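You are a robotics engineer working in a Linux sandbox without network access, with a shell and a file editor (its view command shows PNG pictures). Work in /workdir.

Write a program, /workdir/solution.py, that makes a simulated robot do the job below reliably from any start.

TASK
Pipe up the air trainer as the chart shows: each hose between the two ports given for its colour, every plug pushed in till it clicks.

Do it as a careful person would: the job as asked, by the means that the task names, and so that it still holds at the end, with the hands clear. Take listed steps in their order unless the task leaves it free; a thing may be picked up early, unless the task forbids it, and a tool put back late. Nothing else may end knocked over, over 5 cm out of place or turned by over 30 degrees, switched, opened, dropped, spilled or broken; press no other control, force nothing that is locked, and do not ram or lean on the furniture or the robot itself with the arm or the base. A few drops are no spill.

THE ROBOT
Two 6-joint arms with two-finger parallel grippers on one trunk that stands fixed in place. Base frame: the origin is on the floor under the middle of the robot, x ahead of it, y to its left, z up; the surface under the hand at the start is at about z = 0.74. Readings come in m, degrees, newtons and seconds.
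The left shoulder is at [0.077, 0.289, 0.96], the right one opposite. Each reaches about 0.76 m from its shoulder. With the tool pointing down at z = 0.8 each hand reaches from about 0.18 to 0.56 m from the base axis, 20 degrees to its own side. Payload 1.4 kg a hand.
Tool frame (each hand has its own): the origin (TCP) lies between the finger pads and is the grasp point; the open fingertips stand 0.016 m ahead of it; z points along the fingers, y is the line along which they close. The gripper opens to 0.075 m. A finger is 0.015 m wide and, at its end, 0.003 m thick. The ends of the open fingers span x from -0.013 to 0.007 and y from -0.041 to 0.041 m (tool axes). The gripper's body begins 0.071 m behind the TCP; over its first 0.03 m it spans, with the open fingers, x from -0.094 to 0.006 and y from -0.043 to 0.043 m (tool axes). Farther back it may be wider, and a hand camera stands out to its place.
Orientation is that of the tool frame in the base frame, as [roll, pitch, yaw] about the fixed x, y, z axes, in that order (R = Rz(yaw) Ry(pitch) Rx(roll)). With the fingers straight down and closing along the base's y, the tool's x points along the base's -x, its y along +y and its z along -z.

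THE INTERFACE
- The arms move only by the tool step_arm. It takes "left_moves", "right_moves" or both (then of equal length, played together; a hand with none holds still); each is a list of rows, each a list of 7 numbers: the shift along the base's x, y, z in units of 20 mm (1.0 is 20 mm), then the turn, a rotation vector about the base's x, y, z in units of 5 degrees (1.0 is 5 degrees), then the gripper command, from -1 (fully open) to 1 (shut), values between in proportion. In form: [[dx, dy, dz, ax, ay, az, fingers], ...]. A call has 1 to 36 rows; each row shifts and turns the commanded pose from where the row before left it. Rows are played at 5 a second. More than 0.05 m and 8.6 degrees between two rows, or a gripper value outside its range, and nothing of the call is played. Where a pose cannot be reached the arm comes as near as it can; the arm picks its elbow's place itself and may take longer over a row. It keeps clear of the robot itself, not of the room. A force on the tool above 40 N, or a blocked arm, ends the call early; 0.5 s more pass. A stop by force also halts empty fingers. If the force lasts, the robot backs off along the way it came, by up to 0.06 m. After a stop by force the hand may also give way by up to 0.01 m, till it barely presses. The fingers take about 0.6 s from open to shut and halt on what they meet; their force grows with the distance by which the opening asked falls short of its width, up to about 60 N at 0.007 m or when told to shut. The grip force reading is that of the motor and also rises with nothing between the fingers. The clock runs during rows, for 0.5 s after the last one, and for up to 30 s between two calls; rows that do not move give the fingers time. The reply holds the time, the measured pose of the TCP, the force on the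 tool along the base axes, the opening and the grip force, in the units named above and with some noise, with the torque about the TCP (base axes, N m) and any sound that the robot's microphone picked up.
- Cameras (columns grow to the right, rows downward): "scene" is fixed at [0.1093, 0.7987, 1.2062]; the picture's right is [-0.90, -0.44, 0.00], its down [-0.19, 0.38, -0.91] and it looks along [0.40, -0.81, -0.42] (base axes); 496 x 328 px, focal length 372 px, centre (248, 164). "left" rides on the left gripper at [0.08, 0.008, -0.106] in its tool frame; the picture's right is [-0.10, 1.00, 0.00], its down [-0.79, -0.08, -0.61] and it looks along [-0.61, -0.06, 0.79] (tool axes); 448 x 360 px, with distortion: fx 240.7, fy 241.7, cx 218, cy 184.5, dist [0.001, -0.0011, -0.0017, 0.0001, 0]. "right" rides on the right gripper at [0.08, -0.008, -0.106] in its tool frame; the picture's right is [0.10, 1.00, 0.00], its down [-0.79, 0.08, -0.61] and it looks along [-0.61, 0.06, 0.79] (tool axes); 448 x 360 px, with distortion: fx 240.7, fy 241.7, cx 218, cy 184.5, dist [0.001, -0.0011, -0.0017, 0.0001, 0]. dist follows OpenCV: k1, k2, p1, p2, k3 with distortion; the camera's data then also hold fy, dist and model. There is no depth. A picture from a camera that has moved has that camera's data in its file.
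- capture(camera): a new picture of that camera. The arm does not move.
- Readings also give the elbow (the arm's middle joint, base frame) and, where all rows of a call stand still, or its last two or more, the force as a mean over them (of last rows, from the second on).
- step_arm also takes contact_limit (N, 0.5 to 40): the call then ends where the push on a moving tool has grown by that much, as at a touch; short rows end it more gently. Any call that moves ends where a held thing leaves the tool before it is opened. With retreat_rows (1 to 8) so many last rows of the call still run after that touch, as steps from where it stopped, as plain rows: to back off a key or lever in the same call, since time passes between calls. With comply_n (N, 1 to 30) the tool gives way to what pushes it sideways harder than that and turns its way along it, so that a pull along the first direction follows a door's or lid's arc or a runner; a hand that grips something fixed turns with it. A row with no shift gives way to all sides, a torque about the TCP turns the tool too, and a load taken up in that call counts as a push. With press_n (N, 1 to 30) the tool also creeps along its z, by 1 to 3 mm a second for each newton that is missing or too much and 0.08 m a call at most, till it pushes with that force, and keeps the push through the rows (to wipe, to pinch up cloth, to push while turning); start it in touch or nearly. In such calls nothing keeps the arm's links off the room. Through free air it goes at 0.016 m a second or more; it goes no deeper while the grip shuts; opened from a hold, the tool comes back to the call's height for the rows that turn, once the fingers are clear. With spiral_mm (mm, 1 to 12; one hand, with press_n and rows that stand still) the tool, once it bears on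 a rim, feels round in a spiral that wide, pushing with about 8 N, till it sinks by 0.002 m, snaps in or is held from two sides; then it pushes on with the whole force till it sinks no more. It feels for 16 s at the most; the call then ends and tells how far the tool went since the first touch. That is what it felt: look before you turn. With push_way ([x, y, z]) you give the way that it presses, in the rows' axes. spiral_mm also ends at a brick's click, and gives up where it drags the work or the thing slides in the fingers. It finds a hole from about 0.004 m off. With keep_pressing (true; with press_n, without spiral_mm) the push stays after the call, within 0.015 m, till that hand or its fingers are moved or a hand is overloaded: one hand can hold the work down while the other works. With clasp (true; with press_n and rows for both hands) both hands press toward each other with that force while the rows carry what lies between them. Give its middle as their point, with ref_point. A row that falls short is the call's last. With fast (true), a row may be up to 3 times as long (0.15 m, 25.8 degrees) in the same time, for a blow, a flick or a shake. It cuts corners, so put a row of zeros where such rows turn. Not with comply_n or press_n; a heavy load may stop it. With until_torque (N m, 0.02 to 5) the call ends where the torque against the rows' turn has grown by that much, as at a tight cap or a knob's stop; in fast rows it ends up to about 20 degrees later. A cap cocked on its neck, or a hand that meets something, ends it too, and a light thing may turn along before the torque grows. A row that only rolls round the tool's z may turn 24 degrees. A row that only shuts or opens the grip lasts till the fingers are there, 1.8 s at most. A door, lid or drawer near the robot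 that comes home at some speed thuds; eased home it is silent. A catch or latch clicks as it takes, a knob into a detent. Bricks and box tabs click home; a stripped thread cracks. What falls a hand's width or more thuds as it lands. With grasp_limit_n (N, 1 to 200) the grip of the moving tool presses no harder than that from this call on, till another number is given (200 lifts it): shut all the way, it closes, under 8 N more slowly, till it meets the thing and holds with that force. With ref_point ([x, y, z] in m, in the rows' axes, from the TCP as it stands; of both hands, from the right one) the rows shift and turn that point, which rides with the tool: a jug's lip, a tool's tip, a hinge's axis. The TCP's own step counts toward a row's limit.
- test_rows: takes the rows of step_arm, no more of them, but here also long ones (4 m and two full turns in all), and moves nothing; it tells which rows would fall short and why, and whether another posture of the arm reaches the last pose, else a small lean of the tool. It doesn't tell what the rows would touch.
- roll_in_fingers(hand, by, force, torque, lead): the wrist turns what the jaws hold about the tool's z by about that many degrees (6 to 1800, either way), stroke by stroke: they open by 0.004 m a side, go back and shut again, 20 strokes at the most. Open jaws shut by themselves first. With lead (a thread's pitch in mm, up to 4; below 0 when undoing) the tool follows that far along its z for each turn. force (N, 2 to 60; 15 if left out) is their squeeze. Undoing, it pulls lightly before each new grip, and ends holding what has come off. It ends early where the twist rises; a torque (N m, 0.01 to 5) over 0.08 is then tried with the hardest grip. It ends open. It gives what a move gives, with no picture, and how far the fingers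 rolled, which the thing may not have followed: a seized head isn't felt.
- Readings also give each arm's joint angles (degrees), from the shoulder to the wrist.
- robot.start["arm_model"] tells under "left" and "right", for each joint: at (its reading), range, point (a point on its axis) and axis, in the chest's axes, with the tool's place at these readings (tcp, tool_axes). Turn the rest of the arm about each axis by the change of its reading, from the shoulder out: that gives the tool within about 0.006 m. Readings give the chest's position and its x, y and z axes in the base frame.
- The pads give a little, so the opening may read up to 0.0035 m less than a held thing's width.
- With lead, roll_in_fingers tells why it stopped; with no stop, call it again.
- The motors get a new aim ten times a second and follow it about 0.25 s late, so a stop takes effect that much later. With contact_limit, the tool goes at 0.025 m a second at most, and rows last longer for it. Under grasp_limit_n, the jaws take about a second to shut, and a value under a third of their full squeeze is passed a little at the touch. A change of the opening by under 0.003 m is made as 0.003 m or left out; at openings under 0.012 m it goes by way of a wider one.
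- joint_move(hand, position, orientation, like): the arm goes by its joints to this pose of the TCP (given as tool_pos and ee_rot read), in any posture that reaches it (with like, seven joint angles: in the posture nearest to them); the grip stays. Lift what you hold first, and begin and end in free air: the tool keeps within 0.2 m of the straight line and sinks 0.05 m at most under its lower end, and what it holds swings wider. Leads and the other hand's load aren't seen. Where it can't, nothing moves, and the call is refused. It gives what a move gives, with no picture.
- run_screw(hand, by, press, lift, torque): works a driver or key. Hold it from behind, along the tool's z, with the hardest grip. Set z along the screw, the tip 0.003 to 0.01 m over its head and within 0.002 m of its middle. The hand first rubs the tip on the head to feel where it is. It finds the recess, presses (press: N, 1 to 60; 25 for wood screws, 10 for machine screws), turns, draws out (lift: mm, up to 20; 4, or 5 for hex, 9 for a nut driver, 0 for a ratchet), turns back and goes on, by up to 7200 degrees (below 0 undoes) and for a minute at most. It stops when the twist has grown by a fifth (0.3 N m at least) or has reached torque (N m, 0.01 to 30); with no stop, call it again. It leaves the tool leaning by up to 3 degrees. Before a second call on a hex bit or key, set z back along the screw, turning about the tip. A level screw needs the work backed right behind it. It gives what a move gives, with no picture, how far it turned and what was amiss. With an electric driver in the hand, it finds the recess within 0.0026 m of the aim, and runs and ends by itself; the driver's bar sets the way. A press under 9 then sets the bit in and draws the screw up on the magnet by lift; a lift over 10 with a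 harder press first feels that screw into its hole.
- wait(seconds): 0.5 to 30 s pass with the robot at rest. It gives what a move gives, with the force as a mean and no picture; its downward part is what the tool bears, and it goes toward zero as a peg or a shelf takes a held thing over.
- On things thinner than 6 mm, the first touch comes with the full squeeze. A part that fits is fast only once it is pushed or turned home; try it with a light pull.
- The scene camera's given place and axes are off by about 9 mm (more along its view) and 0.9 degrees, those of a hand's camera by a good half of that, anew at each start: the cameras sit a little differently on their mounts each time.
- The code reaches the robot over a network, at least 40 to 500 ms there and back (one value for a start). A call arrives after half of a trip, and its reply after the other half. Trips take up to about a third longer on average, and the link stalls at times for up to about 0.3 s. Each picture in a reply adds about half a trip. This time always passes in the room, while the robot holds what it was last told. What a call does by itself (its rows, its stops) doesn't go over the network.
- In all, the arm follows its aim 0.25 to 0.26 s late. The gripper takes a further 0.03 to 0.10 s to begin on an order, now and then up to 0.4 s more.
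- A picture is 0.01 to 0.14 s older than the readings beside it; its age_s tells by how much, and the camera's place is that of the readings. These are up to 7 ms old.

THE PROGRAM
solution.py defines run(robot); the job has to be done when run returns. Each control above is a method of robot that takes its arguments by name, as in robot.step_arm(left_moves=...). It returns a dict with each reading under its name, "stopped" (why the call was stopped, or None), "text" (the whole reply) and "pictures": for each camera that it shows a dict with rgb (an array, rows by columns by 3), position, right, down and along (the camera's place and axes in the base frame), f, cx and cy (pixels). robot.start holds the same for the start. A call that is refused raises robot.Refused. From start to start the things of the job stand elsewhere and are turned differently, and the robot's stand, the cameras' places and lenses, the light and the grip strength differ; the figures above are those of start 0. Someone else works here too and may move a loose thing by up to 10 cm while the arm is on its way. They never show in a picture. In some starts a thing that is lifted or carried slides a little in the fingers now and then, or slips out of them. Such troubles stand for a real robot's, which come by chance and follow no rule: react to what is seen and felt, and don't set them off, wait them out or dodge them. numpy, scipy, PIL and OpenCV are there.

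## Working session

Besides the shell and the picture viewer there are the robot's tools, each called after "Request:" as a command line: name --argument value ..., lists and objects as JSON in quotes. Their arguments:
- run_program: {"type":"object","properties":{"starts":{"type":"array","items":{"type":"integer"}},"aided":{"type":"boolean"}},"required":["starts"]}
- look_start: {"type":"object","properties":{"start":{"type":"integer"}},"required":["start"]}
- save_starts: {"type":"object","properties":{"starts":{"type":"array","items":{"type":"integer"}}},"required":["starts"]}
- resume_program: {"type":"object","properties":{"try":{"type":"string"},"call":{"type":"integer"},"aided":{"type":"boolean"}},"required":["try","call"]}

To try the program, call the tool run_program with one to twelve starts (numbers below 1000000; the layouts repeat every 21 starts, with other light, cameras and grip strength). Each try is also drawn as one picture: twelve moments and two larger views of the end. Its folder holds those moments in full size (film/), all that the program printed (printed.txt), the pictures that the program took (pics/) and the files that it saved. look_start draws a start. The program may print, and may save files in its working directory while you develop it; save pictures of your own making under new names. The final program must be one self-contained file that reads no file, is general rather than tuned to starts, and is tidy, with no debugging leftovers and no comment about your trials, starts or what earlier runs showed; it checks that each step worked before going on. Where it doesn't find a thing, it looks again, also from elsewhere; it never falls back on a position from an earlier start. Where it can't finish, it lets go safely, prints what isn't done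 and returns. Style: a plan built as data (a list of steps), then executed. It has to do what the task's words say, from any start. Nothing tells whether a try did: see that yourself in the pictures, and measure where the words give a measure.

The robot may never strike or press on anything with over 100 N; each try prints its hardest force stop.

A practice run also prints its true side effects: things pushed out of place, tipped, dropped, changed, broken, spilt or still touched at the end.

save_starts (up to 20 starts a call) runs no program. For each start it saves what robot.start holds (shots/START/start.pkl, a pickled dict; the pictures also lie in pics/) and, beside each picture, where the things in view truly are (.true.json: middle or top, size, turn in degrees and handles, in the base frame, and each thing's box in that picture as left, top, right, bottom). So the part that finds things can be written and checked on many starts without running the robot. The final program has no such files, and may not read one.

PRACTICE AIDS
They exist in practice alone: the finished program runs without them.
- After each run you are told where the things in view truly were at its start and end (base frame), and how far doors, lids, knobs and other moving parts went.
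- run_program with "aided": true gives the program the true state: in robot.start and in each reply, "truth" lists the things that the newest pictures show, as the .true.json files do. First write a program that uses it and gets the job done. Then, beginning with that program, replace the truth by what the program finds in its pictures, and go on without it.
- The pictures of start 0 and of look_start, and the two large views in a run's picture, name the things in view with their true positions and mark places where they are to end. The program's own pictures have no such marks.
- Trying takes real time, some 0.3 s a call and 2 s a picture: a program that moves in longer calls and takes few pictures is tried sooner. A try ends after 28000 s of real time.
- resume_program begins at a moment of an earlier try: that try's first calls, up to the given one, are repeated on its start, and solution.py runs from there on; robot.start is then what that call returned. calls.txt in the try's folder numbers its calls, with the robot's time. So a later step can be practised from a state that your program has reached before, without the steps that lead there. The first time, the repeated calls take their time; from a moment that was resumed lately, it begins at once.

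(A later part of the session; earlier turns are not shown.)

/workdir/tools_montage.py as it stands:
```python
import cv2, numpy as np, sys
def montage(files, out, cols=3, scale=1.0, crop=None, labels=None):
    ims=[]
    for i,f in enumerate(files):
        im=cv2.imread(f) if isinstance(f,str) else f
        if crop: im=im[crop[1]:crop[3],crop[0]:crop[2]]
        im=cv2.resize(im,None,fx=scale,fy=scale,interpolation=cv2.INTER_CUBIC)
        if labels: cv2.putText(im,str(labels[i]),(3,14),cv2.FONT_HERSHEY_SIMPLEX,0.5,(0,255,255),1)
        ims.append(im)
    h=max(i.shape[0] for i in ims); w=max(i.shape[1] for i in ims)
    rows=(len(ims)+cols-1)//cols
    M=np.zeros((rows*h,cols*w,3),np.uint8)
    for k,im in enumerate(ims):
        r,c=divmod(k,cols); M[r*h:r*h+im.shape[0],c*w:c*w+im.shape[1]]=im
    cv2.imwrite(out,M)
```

View /workdir/tmp/m1.png

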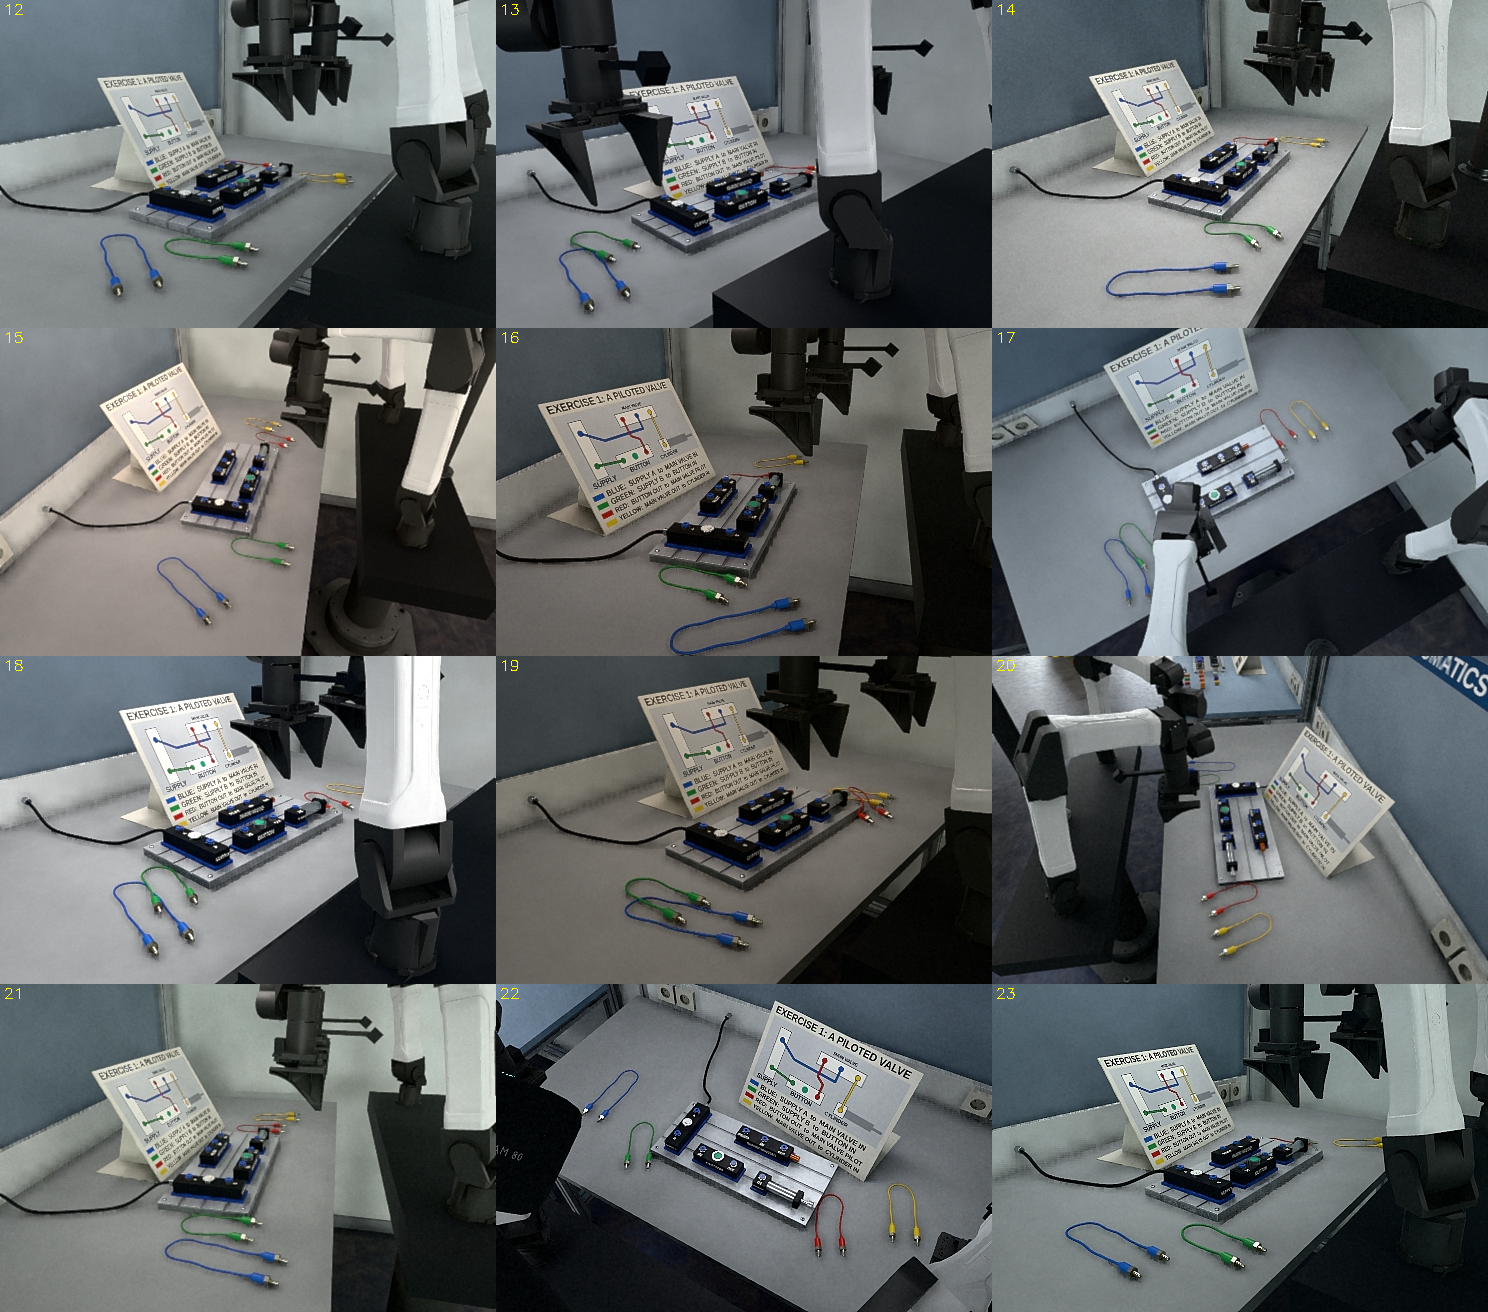

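View /workdir/tmp/m2.png

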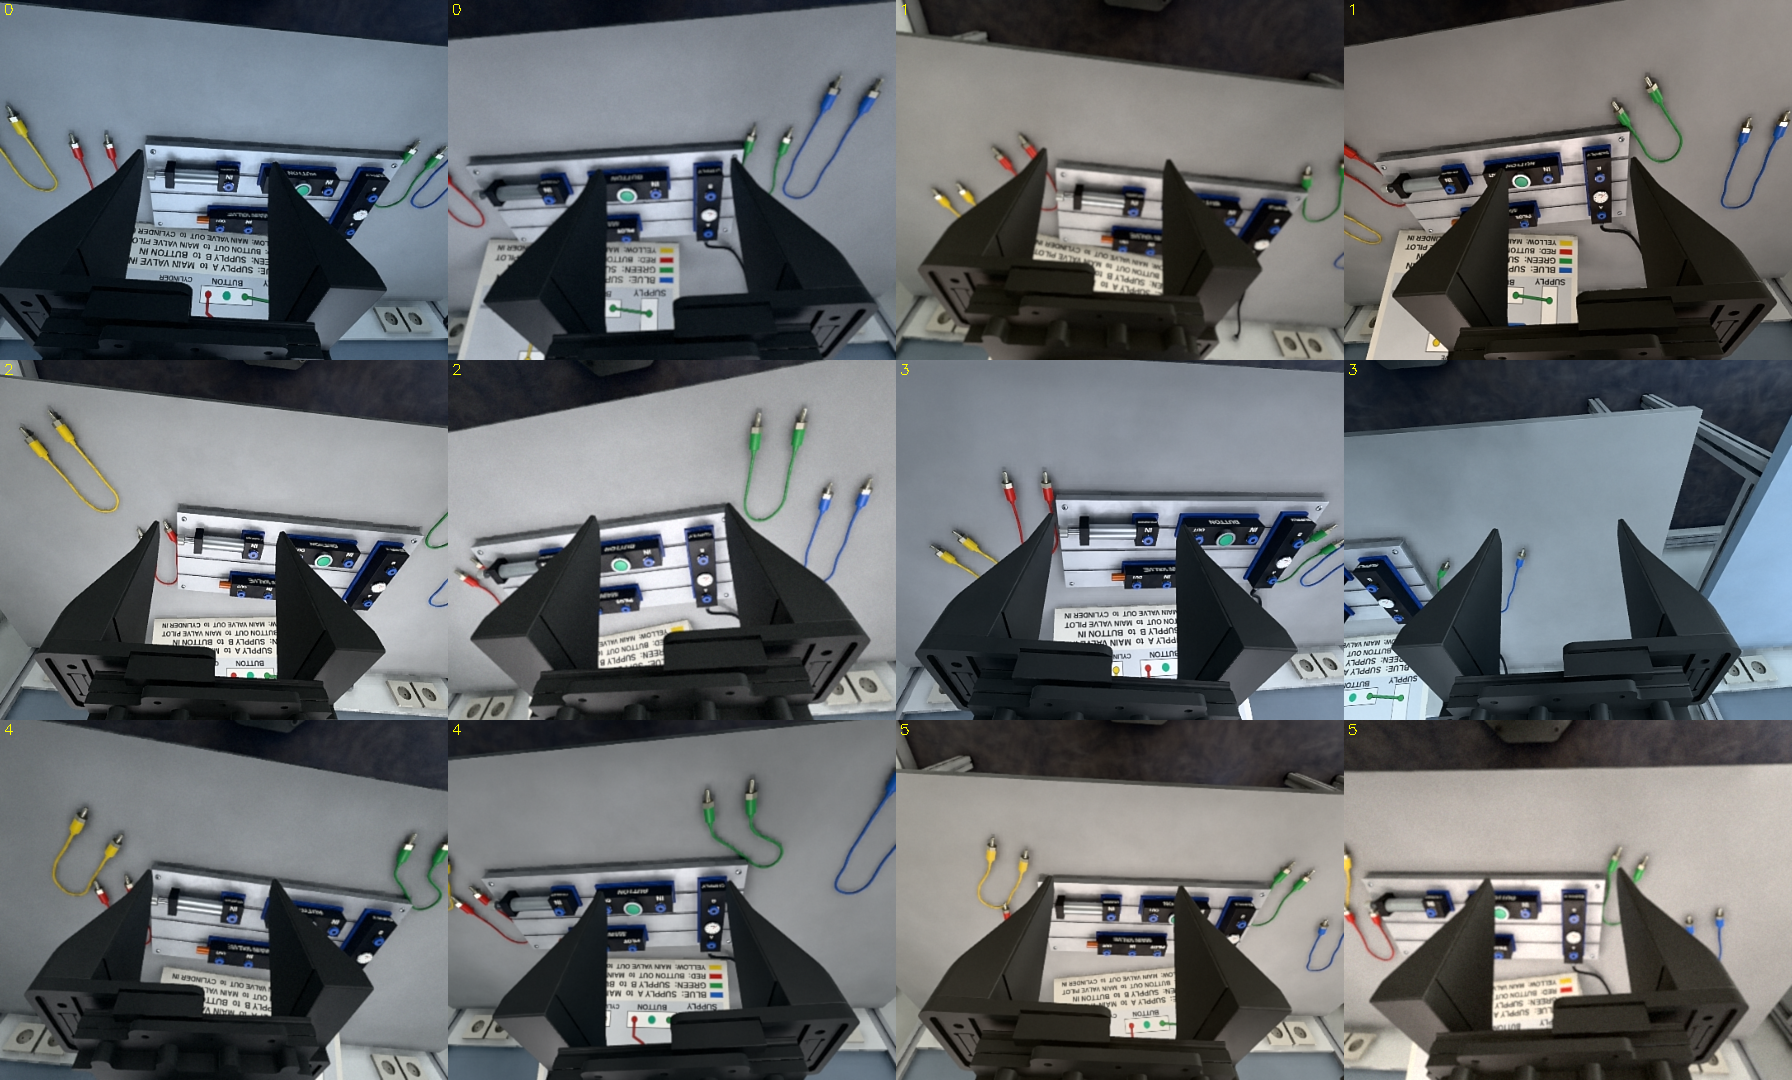

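```bash
cd /workdir; mkdir -p dev; cat > dev/kin.py <<'E'
import numpy as np
from scipy.spatial.transform import Rotation as Rot
def rotv(v): return Rot.from_rotvec(v).as_matrix()
def unit(v):
    v=np.asarray(v,float); return v/np.linalg.norm(v)
class Arm:
    def __init__(s,start,side):
        m=start['arm_model'][side]; k=[0,1,3,4,5,6]
        s.k=k
        s.q0=np.radians(np.array(m['at'])[k]); s.lim=np.radians(np.array(m['range'])[k])
        s.P=np.array(m['point'])[k]+np.array(start['chest position']); s.A=np.array([unit(m['axis'][i]) for i in k])
        s.p0=np.array(m['tcp'])+np.array(start['chest position']); 
        s.R0=Rot.from_matrix(np.array(m['tool_axes']).T).as_matrix()
    def fk(s,q,jac=False):
        R=np.eye(3); t=np.zeros(3); ps=[];ax=[]
        for i in range(6):
            ps.append(R@s.P[i]+t); ax.append(R@s.A[i])
            Ri=rotv(s.A[i]*(q[i]-s.q0[i]))
            t=t+R@(s.P[i]-Ri@s.P[i]); R=R@Ri
        p=R@s.p0+t; Rt=R@s.R0
        if jac:
            J=np.array([np.r_[np.cross(a,p-o),a] for a,o in zip(ax,ps)]).T
            return p,Rt,J,ps
        return p,Rt
    def ik(s,p,R,q=None,it=60):
        q=s.q0.copy() if q is None else q.copy()
        for _ in range(it):
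            pp,RR,J,_p=s.fk(q,True)
            e=np.r_[p-pp,0.2*Rot.from_matrix(R@RR.T).as_rotvec()]
            if np.linalg.norm(e)<1e-4: break
            J=J.copy(); J[3:]*=0.2
            dq=np.linalg.solve(J.T@J+1e-4*np.eye(6),J.T@e)
            dq*=min(1,0.4/np.abs(dq).max())
            q=np.clip(q+dq,s.lim[:,0],s.lim[:,1])
        return q,np.linalg.norm(e)
def tool(az,lean):
    """fingers lean (deg) from straight down toward azimuth az; camera on the near/lower side"""
    R=np.diag([-1.,1,-1])
    return rotv([0,0,np.radians(az)])@rotv([0,-np.radians(lean),0])@R
E
cat > dev/reach.py <<'E'
import sys; sys.path.insert(0,'dev')
from kin import *
import pickle
st=pickle.load(open('shots/0/start.pkl','rb'))
L=Arm(st,'left')
print(tool(0,30))
print('grasp on table: max lean back (deg) for plug azimuth (hose direction)')
for az in (-90,-60,-30,0,30,60,90):
    print('az',az)
    for x in (0.26,0.32,0.38,0.44,0.5,0.56):
        row=[]
        for y in (0.55,0.45,0.35,0.25,0.15,0.05,-0.05,-0.15):
            best=None;q=None
            for lean in range(40,-50,-5):
                q2,e=L.ik(np.array([x,y,0.75]),tool(az,lean),q,25 if q is not None else 60)
                if e<1e-3: best=-lean;q=q2
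                elif best is not None: break
            row.append(best)
        print('  ',x,row)
E
time python3 dev/reach.py
```

```text
[[-0.8660254  0.         0.5      ]
 [ 0.         1.         0.       ]
 [-0.5        0.        -0.8660254]]
grasp on table: max lean back (deg) for plug azimuth (hose direction)
az -90
   0.26 [None, 45, 45, 45, 45, 45, 20, 0]
   0.32 [None, 45, 45, 45, 45, 40, 15, -10]
   0.38 [45, 45, 45, 45, 45, 30, 5, -15]
   0.44 [45, 45, 45, 45, 40, 20, -5, -30]
   0.5 [45, 45, 45, 45, 25, 0, -25, None]
   0.56 [45, -20, 45, 25, 0, -25, None, None]
az -60
   0.26 [45, 45, 45, 45, 45, 35, 20, 0]
   0.32 [45, 45, 45, 45, 45, 30, 10, -10]
   0.38 [45, 45, 45, 45, 35, 20, 0, -15]
   0.44 [45, 45, 45, 35, 25, 10, -10, -25]
   0.5 [35, 35, 30, 20, 10, -5, -20, -35]
   0.56 [None, 0, 5, 0, -10, -20, -30, None]
az -30
   0.26 [45, 45, 45, 45, 45, 40, 20, 0]
   0.32 [45, 45, 45, 45, 40, 30, 15, -10]
   0.38 [40, 45, 40, 35, 30, 20, 5, -15]
   0.44 [25, 30, 30, 25, 20, 5, -10, -25]
   0.5 [0, 10, 15, 10, 5, -5, -20, -35]
   0.56 [-25, -10, -5, -5, -10, -20, -30, None]
az 0
   0.26 [45, 45, 45, 45, 45, 45, 35, 10]
   0.32 [35, 45, 45, 45, 45, 35, 25, -5]
   0.38 [25, 30, 35, 35, 30, 25, 10, -20]
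   0.44 [10, 20, 25, 25, 20, 10, -5, -30]
   0.5 [-5, 5, 10, 10, 5, -5, -20, None]
   0.56 [-20, -10, -5, -5, -10, -20, -35, None]
az 30
   0.26 [40, 45, 45, 45, 45, 45, 45, 45]
   0.32 [30, 40, 45, 45, 45, 45, 45, 20]
   0.38 [20, 30, 35, 40, 45, 40, 30, None]
   0.44 [5, 20, 25, 30, 30, 25, 0, None]
   0.5 [-5, 5, 10, 15, 10, 0, -30, None]
   0.56 [-20, -10, -5, -5, -10, -20, None, None]
az 60
   0.26 [35, 45, 45, 45, 45, 45, 45, 45]
   0.32 [30, 45, 45, 45, 45, 45, 45, 45]
   0.38 [20, 35, 45, 45, 45, 45, 45, 45]
   0.44 [10, 25, 35, 45, 45, 45, 45, None]
   0.5 [-5, 10, 20, 30, 35, 35, None, None]
   0.56 [-20, -10, 0, 5, 0, None, None, None]
az 90
   0.26 [45, 45, 45, 45, 45, None, None, None]
   0.32 [40, 45, 45, 45, 45, None, None, None]
   0.38 [30, 45, 45, 45, 45, 45, None, None]
   0.44 [20, 40, 45, 45, 45, 45, None, None]
   0.5 [0, 25, 45, 45, 45, 45, None, None]
   0.56 [-25, 0, 25, 45, 45, 45, 35, None]
real	0m22.053s
user	0m21.887s
sys	0m0.077s
```

```bash
cd /workdir; cat > dev/base.py <<'E'
import pickle, time
class Ctl:
    def __init__(s,robot):
        s.r=robot; s.last=robot.start; s.log=[('start',{},robot.start)]
        s.arm={h:Arm(robot.start,h) for h in ('left','right')}
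    def call(s,name,**kw):
        r=getattr(s.r,name)(**kw); s.log.append((name,kw,r))
        if 'left_tool_pos' in r: s.last=r
        return r
    def pose(s,h):
        return np.array(s.last[h+'_tool_pos']),Rot.from_euler('xyz',s.last[h+'_ee_rot'],degrees=True).as_matrix()
    def rows(s,h,p,R,g,step=0.04,turn=8,n=None):
        p0,R0=s.pose(h)
        d=np.asarray(p)-p0; w=np.degrees(Rot.from_matrix(R@R0.T).as_rotvec())
        n=n or max(1,int(np.ceil(max(np.linalg.norm(d)/step,np.linalg.norm(w)/turn))))
        return [[*(d/n/0.02),*(w/n/5),g]]*n
    def move(s,h,p,R,g,step=0.04,turn=8,**kw):
        rows=s.rows(h,p,R,g,step,turn)
        rows=[[float(x) for x in r] for r in rows]
        r=s.call('step_arm',**{h+'_moves':rows},**kw)
        p1,R1=s.pose(h)
        print(len(s.log)-1,h,'t',r['t'],'to',np.round(p,4),'err mm',np.round((p1-p)*1e3,1),'deg',np.round(np.degrees(Rot.from_matrix(R1@R.T).as_rotvec()),1),'F',r[h+'_contact_force'],'open',r[h+'_opening'],'stop',r['stopped'],'pics',list(r.get('pictures',{})))
        return r
    def cap(s,c):
        return s.call('capture',camera=c)
    def save(s,name='log.pkl'):
        pickle.dump(s.log,open(name,'wb'))
E
cat > dev/e1.py <<'E'
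def run(robot):
    c=Ctl(robot)
    try:
        p,R=c.pose('left')
        r=c.move('left',p+[0,0.05,0],R,-1); print(r['text']); print(r.keys())
        for i in range(2):
            r=c.call('step_arm',left_moves=[[0,0,0,0,0,0,-1]]*2); print(r['left_tool_pos'],r['left_ee_rot'])
        r=c.cap('left'); print(r['text'], r.keys())
        c.move('right',[0.3,-0.35,0.98],tool(0,0),-1)
        for p,az,lean in [([0.48,0.16,0.90],0,-20),([0.48,0.16,0.86],0,0),([0.47,0.04,0.87],0,-10),([0.50,0.02,0.88],-20,10),([0.46,0.0,0.86],-30,45),([0.40,0.1,0.83],-40,50)]:
            c.move('left',p,tool(az,lean),-1); c.cap('left')
        c.move('left',[0.35,0.36,0.9],tool(0,-20),-1); c.cap('left')
        c.move('left',[0.36,0.365,0.79],tool(0,-20),-1); c.cap('left')
        c.move('left',[0.3,0.36,0.95],tool(0,0),-1)
        for p,az,lean in [([0.47,-0.12,0.87],0,-20),([0.50,-0.06,0.88],0,0),([0.46,-0.05,0.86],30,45)]:
            c.move('right',p,tool(az,lean),-1); c.cap('right')
        c.move('right',[0.3,-0.2,0.98],tool(0,0),-1)
    finally:
        c.save()
E
cat dev/kin.py dev/base.py dev/e1.py > solution.py
```

```text
(no output)
```

Request:
run_program --starts '[0]' --aided true

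```text
start 0: the program ran to its end; ended at 31 s after 29 calls; force stops 0; side effects: none; picture: runs/004_start0/film.png
truly, at the start (base frame, m): blue hose middle [0.475, 0.349, 0.743]; blue hose plug middle [0.367, 0.392, 0.747], turned -98.0 degrees; blue hose plug middle [0.359, 0.337, 0.747], turned -98.0 degrees; green hose middle [0.51, 0.26, 0.743]; green hose plug middle [0.429, 0.292, 0.747], turned -97.0 degrees; green hose plug middle [0.422, 0.237, 0.747], turned -97.0 degrees; red hose middle [0.536, -0.309, 0.743]; red hose plug middle [0.447, -0.287, 0.747], turned -86.0 degrees; red hose plug middle [0.45, -0.342, 0.747], turned -86.0 degrees; yellow hose middle [0.502, -0.436, 0.743]; yellow hose plug middle [0.411, -0.42, 0.747], turned -82.0 degrees; yellow hose plug middle [0.418, -0.475, 0.747], turned -83.0 degrees; trainer push button middle [0.475, 0.04, 0.799], slid to -0.0 (shut 0.0, open 0.004)
truly, at the end (base frame, m): blue hose middle [0.475, 0.349, 0.743]; blue hose plug middle [0.367, 0.392, 0.747], turned -98.0 degrees; blue hose plug middle [0.359, 0.337, 0.747], turned -98.0 degrees; green hose middle [0.51, 0.26, 0.743]; green hose plug middle [0.429, 0.292, 0.747], turned -97.0 degrees; green hose plug middle [0.422, 0.237, 0.747], turned -97.0 degrees; red hose middle [0.536, -0.309, 0.743]; red hose plug middle [0.447, -0.287, 0.747], turned -86.0 degrees; red hose plug middle [0.45, -0.342, 0.747], turned -86.0 degrees; yellow hose middle [0.502, -0.436, 0.743]; yellow hose plug middle [0.411, -0.42, 0.747], turned -82.0 degrees; yellow hose plug middle [0.418, -0.475, 0.747], turned -83.0 degrees; trainer push button middle [0.475, 0.04, 0.799], slid to -0.0 (shut 0.0, open 0.004)
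truly, parts that move: trainer push button slides from 0 (shut) to 4 (open) mm: -0 at the start, -0 to -0 on the way, -0 at the end
hest axes: [[1.0, 0.0, 0.0], [0.0, 1.0, 0.0], [0.0, 0.0, 1.0]]
dict_keys(['stopped', 'text', 't', 'left_tool_pos', 'left_ee_rot', 'left_contact_force', 'left_wrist_torque', 'left_opening', 'left_grip_force', 'left_joint angles', 'left_elbow', 'right_tool_pos', 'right_ee_rot', 'right_contact_force', 'right_wrist_torque', 'right_opening', 'right_grip_force', 'right_joint angles', 'right_elbow', "left joints allow a turn about the tool's z of", 'chest position', 'chest axes', 'truth', 'pictures'])
[0.3121, 0.165, 0.9815] [-179.7, -0.3, 180.0]
[0.3121, 0.1651, 0.9815] [-179.7, -0.3, 180.0]
taken dict_keys(['stopped', 'text', 'taken', 'truth', 'pictures'])
5 right t 5.6 to [ 0.3  -0.35  0.98] err mm [-2.6 -1.   0.3] deg [-0.4  0.4 -1.1] F [-4.2, 0.7, -1.2] open 0.075 stop None pics []
6 left t 6.9 to [0.48 0.16 0.9 ] err mm [-74.5   3.2  35.8] deg [ -0.1 -11.3   0. ] F [-8.6, 2.5, -1.6] open 0.075 stop None pics []
8 left t 8.5 to [0.48 0.16 0.86] err mm [-7.7 -2.4  3.3] deg [-0.9  2.5  0.1] F [-10.3, 2.4, -1.3] open 0.075 stop None pics []
10 left t 10.1 to [0.47 0.04 0.87] err mm [ 6.4 69.8 -6.1] deg [-0.6 -6.7 -1.3] F [-10.0, 3.5, -0.3] open 0.075 stop None pics []
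12 left t 11.5 to [0.5  0.02 0.88] err mm [-17.1  48.8  -8.4] deg [ 0.5  7.9 11.6] F [-1.2, 0.4, 1.8] open 0.075 stop None pics []
14 left t 13.7 to [0.46 0.   0.86] err mm [-11.5   7.1 -12.1] deg [2.1 3.3 0.3] F [5.7, -4.2, -1.9] open 0.075 stop None pics []
16 left t 15.5 to [0.4  0.1  0.83] err mm [ 7.2 -1.9  5.6] deg [-1.2 -1.9  0.9] F [4.3, -2.4, -2.2] open 0.075 stop None pics []
18 left t 18.8 to [0.35 0.36 0.9 ] err mm [ 8.  -4.7  1.9] deg [-1.6 -3.8 -0.9] F [-6.8, -0.8, -0.1] open 0.075 stop None pics []
20 left t 20.4 to [0.36  0.365 0.79 ] err mm [-8.4 -1.3  6.3] deg [-0.2  2.9 -0.2] F [-3.6, -1.0, 0.6] open 0.075 stop None pics []
22 left t 22.4 to [0.3  0.36 0.95] err mm [ 7.9  5.  -4.4] deg [ 1.5 -1.   1.4] F [4.3, -0.1, 2.2] open 0.075 stop None pics []
23 right t 24.3 to [ 0.47 -0.12  0.87] err mm [-45.8 -68.6  30.2] deg [ 0.7 -7.8  1. ] F [-8.6, -3.2, -1.9] open 0.075 stop None pics []
25 right t 25.8 to [ 0.5  -0.06  0.88] err mm [-58.3 -88.9  14.3] deg [0.4 9.4 0.5] F [-9.0, -3.5, -0.4] open 0.075 stop None pics []
27 right t 28.4 to [ 0.46 -0.05  0.86] err mm [-11.1  -3.3  -9.2] deg [-0.4  3.9 -0.9] F [5.8, 3.9, -2.3] open 0.075 stop None pics []
29 right t 30.8 to [ 0.3  -0.2   0.98] err mm [20.   5.   6.2] deg [-0.5 -5.6  1.9] F [0.7, -0.7, -3.1] open 0.075 stop None pics []
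```

```bash
cd /workdir; ls runs/004_start0 runs/004_start0/pics; head -c 2500 runs/004_start0/printed.txt; cat runs/004_start0/calls.txt | head -20; python3 -c "
import pickle
L=pickle.load(open('runs/004_start0/log.pkl','rb'))
print(L[6][2]['text'])
from tools_montage import *
import glob
f=sorted(glob.glob('runs/004_start0/pics/*.png'))
print(f)
montage(f[-12:],'tmp/m1.png',4,1.0,labels=[x.split('/')[-1] for x in f[-12:]])
"
```

```text
runs/004_start0:
calls.txt
film
film.png
log.pkl
pics
printed.txt
solution.py

runs/004_start0/pics:
000_left.json
000_left.png
000_right.json
000_right.png
000_scene.json
000_scene.png
004_left.json
004_left.png
008_left.json
008_left.png
010_left.json
010_left.png
012_left.json
012_left.png
015_left.json
015_left.png
017_left.json
017_left.png
019_left.json
019_left.png
022_left.json
022_left.png
024_left.json
024_left.png
028_right.json
028_right.png
030_right.json
030_right.png
032_right.json
032_right.png
1 left t 1.0 to [0.3131 0.1648 0.9815] err mm [-1.5 -0.4  0.3] deg [0.4 0.5 1.1] F [4.5, -2.2, 2.6] open 0.075 stop None pics []
t: 1.0
left_tool_pos: [0.3116, 0.1644, 0.9818]
left_ee_rot: [-179.8, -0.5, -179.5]
left_contact_force: [4.5, -2.2, 2.6]
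left_wrist_torque: [0.0, 0.05, 0.09]
left_opening: 0.075
left_grip_force: 0.1
left_joint angles: [24.4, 11.8, 0.0, 91.2, 77.3, 89.6, 24.9]
left_elbow: [0.1271, 0.269, 1.2179]
right_tool_pos: [0.3087, -0.1334, 1.0031]
right_ee_rot: [-179.8, 0.7, -179.4]
right_contact_force: [-0.2, 0.1, 0.2]
right_wrist_torque: [0.0, -0.01, -0.01]
right_opening: 0.075
right_grip_force: 0.0
right_joint angles: [29.9, 14.1, 0.0, 83.4, 82.1, 90.5, 29.4]
right_elbow: [0.133, -0.2581, 1.216]
left joints allow a turn about the tool's z of: [150.0, -90.0]
chest position: [-0.0, -0.0002, 0.9602]
chest axes: [[1.0, 0.0, 0.0], [0.0, 1.0, 0.0], [0.0, 0.0, 1.0]]
dict_keys(['stopped', 'text', 't', 'left_tool_pos', 'left_ee_rot', 'left_contact_force', 'left_wrist_torque', 'left_opening', 'left_grip_force', 'left_joint angles', 'left_elbow', 'right_tool_pos', 'right_ee_rot', 'right_contact_force', 'right_wrist_torque', 'right_opening', 'right_grip_force', 'right_joint angles', 'right_elbow', "left joints allow a turn about the tool's z of", 'chest position', 'chest axes', 'truth', 'pictures'])
[0.3121, 0.165, 0.9815] [-179.7, -0.3, 180.0]
[0.3121, 0.1651, 0.9815] [-179.7, -0.3, 180.0]
taken dict_keys(['stopped', 'text', 'taken', 'truth', 'pictures'])
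5 right t 5.6 to [ 0.3  -0.35  0.98] err mm [-2.6 -1.   0.3] deg [-0.4  0.4 -1.1] F [-4.2, 0.7, -1.2] open 0.075 stop None pics []
6 left t 6.9 to [0.48 0.16 0.9 ] err mm [-74.5   3.2  35.8] deg [ -0.1 -11.3   0. ] F [-8.6, 2.5, -1.6] open 0.075 stop None pics []
8 left t 8.5 to [0.48 0.16 0.86] err mm [-7.7 -2.4  3.3] deg [-0.9  2.5  0.1] F [-10.3, 2.4, -1.3] open 0.075 stop None pics []
10 left t 10.1 to [0.47 0.04 0.87] err mm [ 6.4 69.8 -6.1] deg [-0.6 -6.7 -1.3] F [-10.0, 3.5, -0.3] open 0.075 stop None pics []
12 left t 11.5 to [0.5  0.02 0.88] err mm [-17.1  48.8  -8.4] deg [ 0.5  7.9 11.6] F [-1.2, 0.4, 1.8] open 0.075 stop None pics []
14 left t 13.7 to [0.46 0.   0.86] err mm [-11.5   7.1 -12.1] deg [2.1 3.3 0.3] F [5.7, -4.2, -1.9] open 0.075 stop None pics []
16 left t 15.5 to [0.4  0.1  0.83] err mm [ 7.2 -1.9  5.6] deg [-1.2 -1.9  0.9] F [4.3, -2.4, -2.2] open 0.075 stop None pics []
18 left t 18.8 to [0.35 0.36 0.9 ] err mm [ 8.  -4.7  1.9] deg [-1.6 -3.8 -0.9] F [-6.8, -0.8, -0.1] op1 1.0 s step_arm
2 2.2 s step_arm
3 3.3 s step_arm
4 3.5 s capture
5 5.6 s step_arm
6 6.9 s step_arm
7 7.1 s capture
8 8.5 s step_arm
9 8.7 s capture
10 10.1 s step_arm
11 10.3 s capture
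12 11.5 s step_arm
13 11.7 s capture
14 13.7 s step_arm
15 13.9 s capture
16 15.5 s step_arm
17 15.8 s capture
18 18.8 s step_arm
19 18.9 s capture
20 20.4 s step_arm
t: 6.9
left_tool_pos: [0.4055, 0.1632, 0.9358]
left_ee_rot: [-179.9, -8.7, -180.0]
left_contact_force: [-8.6, 2.5, -1.6]
left_wrist_torque: [0.08, -0.06, 0.06]
left_opening: 0.075
left_grip_force: 0.0
left_joint angles: [18.2, 41.4, 0.0, 60.3, 86.5, 87.2, 18.0]
left_elbow: [0.2449, 0.2389, 1.1581]
left hand out of reach, approached as far as the arm can: row 3 (row 3: joint 4 at its end (1 is at the shoulder); short by 0.013 m and 2.0 degrees)
right_tool_pos: [0.298, -0.351, 0.9801]
right_ee_rot: [-179.7, -0.5, 179.6]
right_contact_force: [-0.4, -0.3, -0.6]
right_wrist_torque: [-0.07, 0.07, -0.04]
right_opening: 0.075
right_grip_force: 0.1
right_joint angles: [-10.1, 3.5, 0.0, 101.1, 75.8, 90.4, -9.7]
right_elbow: [0.0959, -0.306, 1.2239]
left joints allow a turn about the tool's z of: [140.0, -100.0]
chest position: [-0.0, -0.0002, 0.9602]
chest axes: [[1.0, 0.0, 0.0], [0.0, 1.0, 0.0], [0.0, 0.0, 1.0]]
['runs/004_start0/pics/000_left.png', 'runs/004_start0/pics/000_right.png', 'runs/004_start0/pics/000_scene.png', 'runs/004_start0/pics/004_left.png', 'runs/004_start0/pics/008_left.png', 'runs/004_start0/pics/010_left.png', 'runs/004_start0/pics/012_left.png', 'runs/004_start0/pics/015_left.png', 'runs/004_start0/pics/017_left.png', 'runs/004_start0/pics/019_left.png', 'runs/004_start0/pics/022_left.png', 'runs/004_start0/pics/024_left.png', 'runs/004_start0/pics/028_right.png', 'runs/004_start0/pics/030_right.png', 'runs/004_start0/pics/032_right.png']
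```

View /workdir/tmp/m1.png

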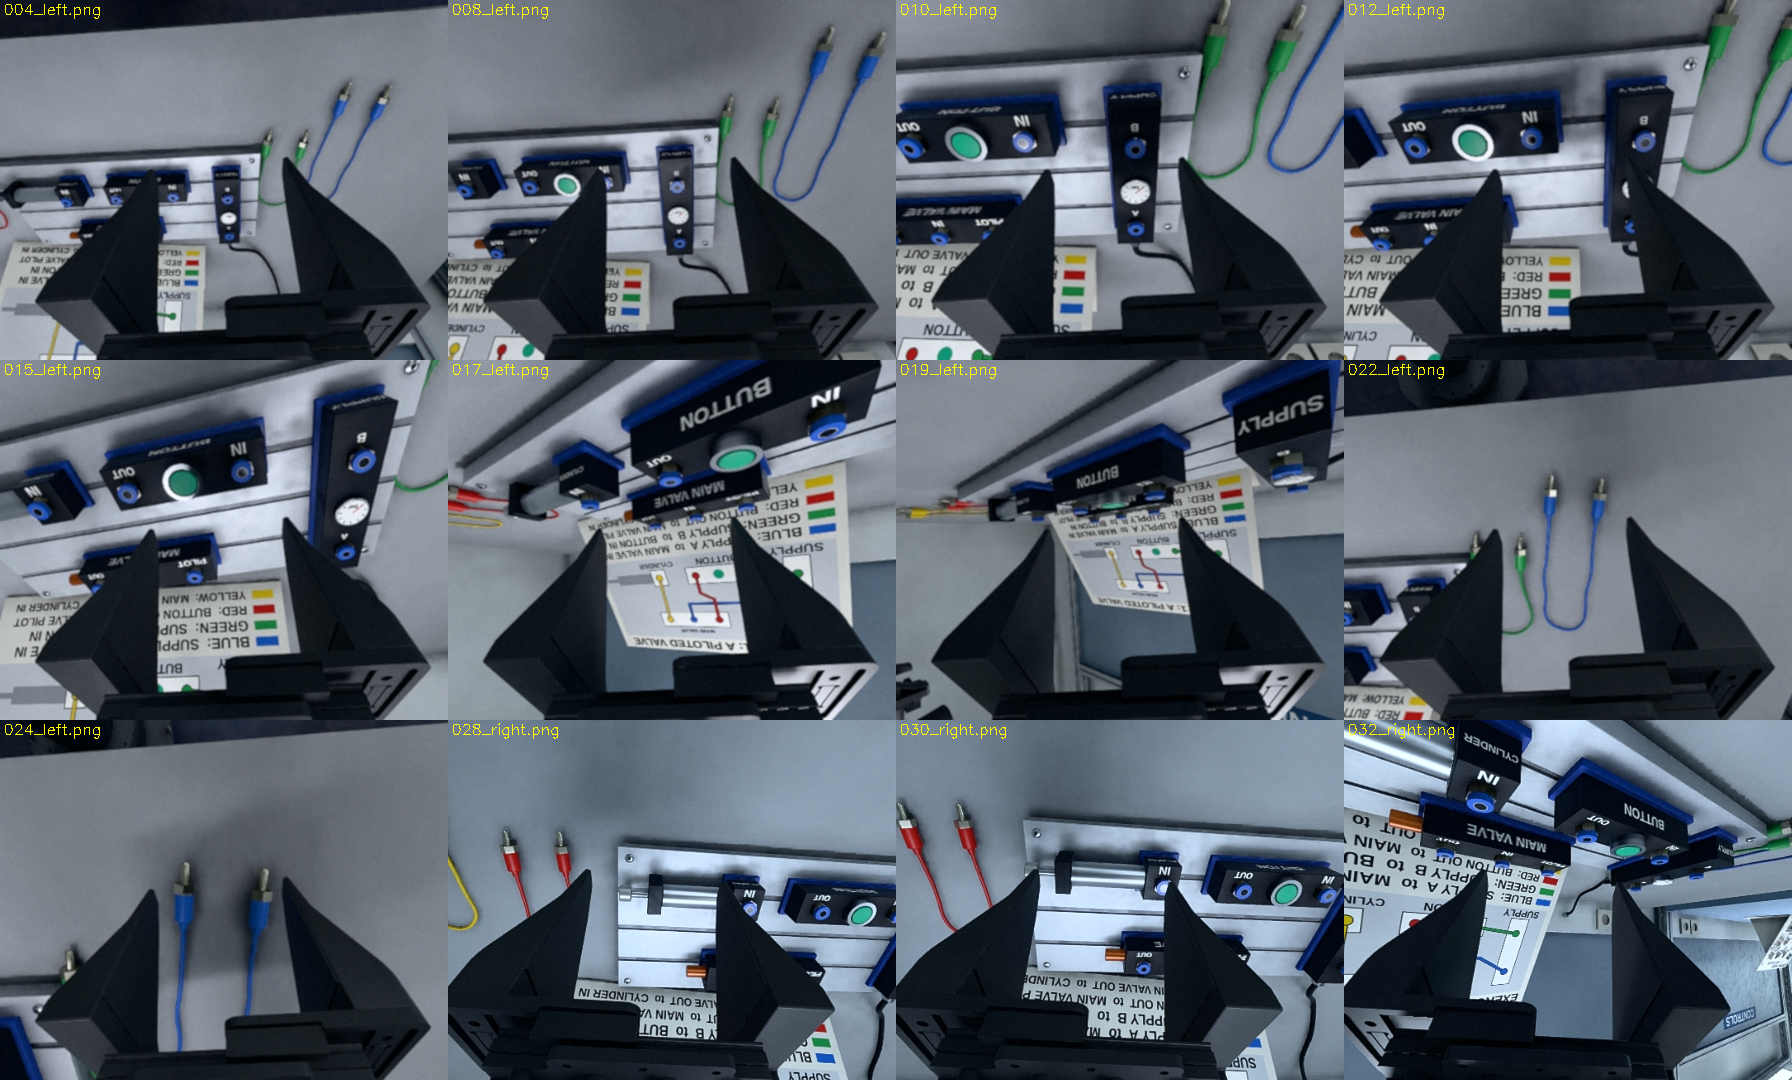

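```bash
cd /workdir; python3 -c "
from tools_montage import *
P='runs/004_start0/pics/'
a=cv2.imread(P+'024_left.png')[130:260,140:300]
b=cv2.imread(P+'015_left.png')[50:180,80:280]
c=cv2.imread(P+'017_left.png')[10:140,230:430]
d=cv2.imread(P+'032_right.png')[30:160,70:270]
montage([a,b,c,d],'tmp/m1.png',2,4.5)
montage([P+'015_left.png',P+'028_right.png'],'tmp/m2.png',2,2.2)
"
```

```text
(no output)
```

View /workdir/tmp/m1.png

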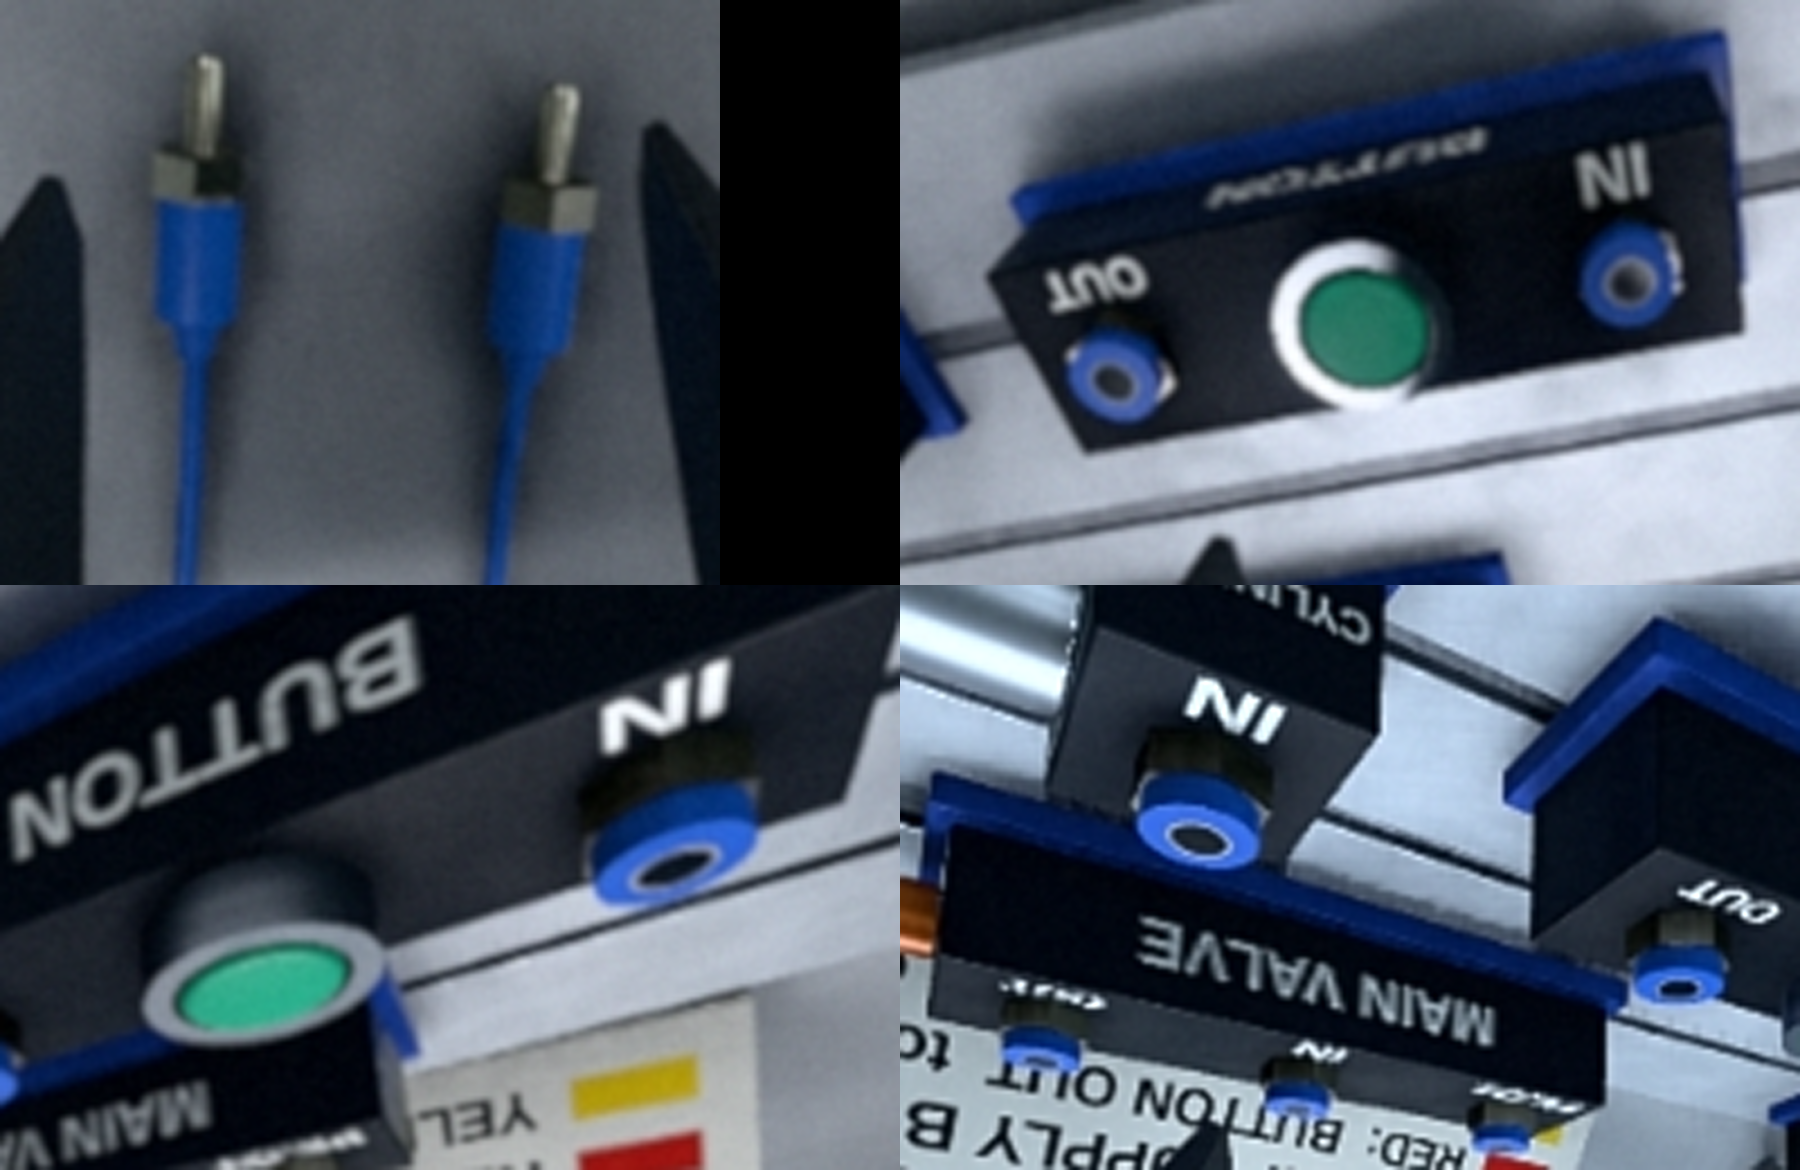

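View /workdir/runs/004_start0/film.png

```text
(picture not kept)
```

```bash
cd /workdir; cat > dev/kin.py <<'E'
import numpy as np
import cv2
from scipy.spatial.transform import Rotation as Rot
UP=np.array([0.,0,1])
def rotv(v): return Rot.from_rotvec(v).as_matrix()
def logr(R): return Rot.from_matrix(R).as_rotvec()
def unit(v):
    v=np.asarray(v,float); return v/np.linalg.norm(v,axis=-1,keepdims=True)
def wrap(a): return (a+np.pi)%(2*np.pi)-np.pi
class Arm:
    """closed form kinematics"""
    def __init__(s,start,side):
        m=start['arm_model'][side]; k=[0,1,3,4,5,6]
        s.q0=np.radians(np.array(m['at'])[k]); s.lim=np.radians(np.array(m['range'])[k])
        P=np.array(m['point'])[k]+np.array(start['chest position']); A=unit(np.array(m['axis'])[k])
        p0=np.array(m['tcp'])+np.array(start['chest position']); R0=Rot.from_matrix(np.array(m['tool_axes']).T).as_matrix()
        s.P,s.A,s.p0,s.R0=P,A,p0,R0
        W=P[4]+A[4]*((P[5]-P[4])@A[4])
        s.w=R0.T@(W-p0); s.base=np.r_[P[0,:2],P[1,2]]
        out=np.cross(A[1],UP); pl=lambda v:complex(v@out,v[2])
        s.sh=pl(P[1]-s.base); s.links=[abs(pl(P[2]-P[1])),abs(pl(P[3]-P[2])),abs(pl(W-P[3]))]
        s.sign=np.ones(6); s.zero=np.zeros(6)
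        g0=s.angles(p0,R0)[0]
        for i in range(6):
            q=s.q0.copy(); q[i]+=0.05
            s.sign[i]=np.sign(wrap(s.angles(*s.fk(q))[0][i]-g0[i]))
        s.zero=g0
    def fk(s,q):
        R=np.eye(3); t=np.zeros(3)
        for i in range(6):
            Ri=rotv(s.A[i]*(q[i]-s.q0[i]))
            t=t+R@(s.P[i]-Ri@s.P[i]); R=R@Ri
        return R@s.p0+t,R@s.R0
    def angles(s,p,R):
        W=p+R@s.w-s.base
        az=np.arctan2(W[...,1],W[...,0]); c,n=np.cos(az),np.sin(az); o=np.zeros_like(c)
        out=np.stack([c,n,o],-1); side=np.stack([-n,c,o],-1)
        z=R[...,2]; dot=lambda a,b:(a*b).sum(-1)
        yaw=np.arcsin(np.clip(dot(z,side),-1,1)); pitch=np.arctan2(z[...,2],dot(z,out))
        a,b,h=s.links
        v=dot(W,out)+1j*W[...,2]-s.sh-h*np.exp(1j*pitch); d=np.abs(v)
        up=np.angle(v)+np.arccos(np.clip((a*a+d*d-b*b)/(2*a*d),-1,1))
        fore=np.angle(v-a*np.exp(1j*up))
        ax=out*np.sin(pitch)[...,None]-UP*np.cos(pitch)[...,None]
        roll=np.arctan2(dot(np.cross(ax,R[...,0]),z),dot(ax,R[...,0]))
        return np.stack([az,up,fore-up,pitch-fore,yaw,roll],-1),a+b-d
    def ik(s,p,R):
        g,spare=s.angles(np.asarray(p,float),R)
        mid=s.lim.mean(1)
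        q=mid+wrap(s.q0+s.sign*(g-s.zero)-mid)
        m=np.degrees(np.minimum(q-s.lim[:,0],s.lim[:,1]-q).min(-1))
        return q,np.minimum(m,spare*1000)
def tool(az,lean,roll=0):
    """fingers lean (deg) from straight down toward azimuth az; camera on the near/lower side"""
    R=np.diag([-1.,1,-1])
    return rotv([0,0,np.radians(az)])@rotv([0,-np.radians(lean),0])@R@rotv([0,0,np.radians(roll)])
E
cat > dev/t.py <<'E'
import sys; sys.path.insert(0,'dev')
from kin import *
import pickle
Lg=pickle.load(open('runs/004_start0/log.pkl','rb'))
st=Lg[0][2]
for h in ('left','right'):
    A=Arm(st,h); print(A.w,A.links,A.sh,A.sign)
    for n,kw,r in Lg[1::3]:
        if h+'_tool_pos' in r:
            p=np.array(r[h+'_tool_pos']);R=Rot.from_euler('xyz',r[h+'_ee_rot'],degrees=True).as_matrix()
            q,m=A.ik(p,R); print(np.round(np.degrees(q)-np.array(r[h+'_joint angles'])[[0,1,3,4,5,6]],1),round(m,1))
E
python3 dev/t.py
```

```text
[-4.39952047e-02  4.40354019e-05 -1.66366862e-01] [0.2639978374019707, 0.2522305874697508, 0.07393055235311763] (0.01998123053325655+0j) [-1. -1. -1. -1.  1. -1.]
[-0.1  0.1 -0.   0.   0.  -0.1] 10.7
[-0.   0.1 -0.2  0.  -0.  -0. ] 1.6
[-0.   0.   0.1  0.  -0.  -0. ] 33.6
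[-0.1  0.   0.1 -0.  -0.   0. ] 21.3
[-0.   0.   0.1 -0.1  0.1  0. ] 20.8
[-4.39650642e-02  3.69306608e-05 -1.66283738e-01] [0.26404565831763077, 0.2521878068999874, 0.07403853530089785] (0.01998221718006136+0j) [ 1. -1. -1. -1. -1.  1.]
[ 0.1 -0.  -0.  -0.1  0.   0. ] 6.0
[ 0.  0. -0.  0. -0.  0.] 12.2
[ 0.1  0.1 -0.1  0.1 -0.   0.1] 12.1
[ 0.1 -0.  -0.  -0.  -0.   0. ] 12.2
[ 0.   0.1  0.1 -0.1  0.   0. ] 0.1
```

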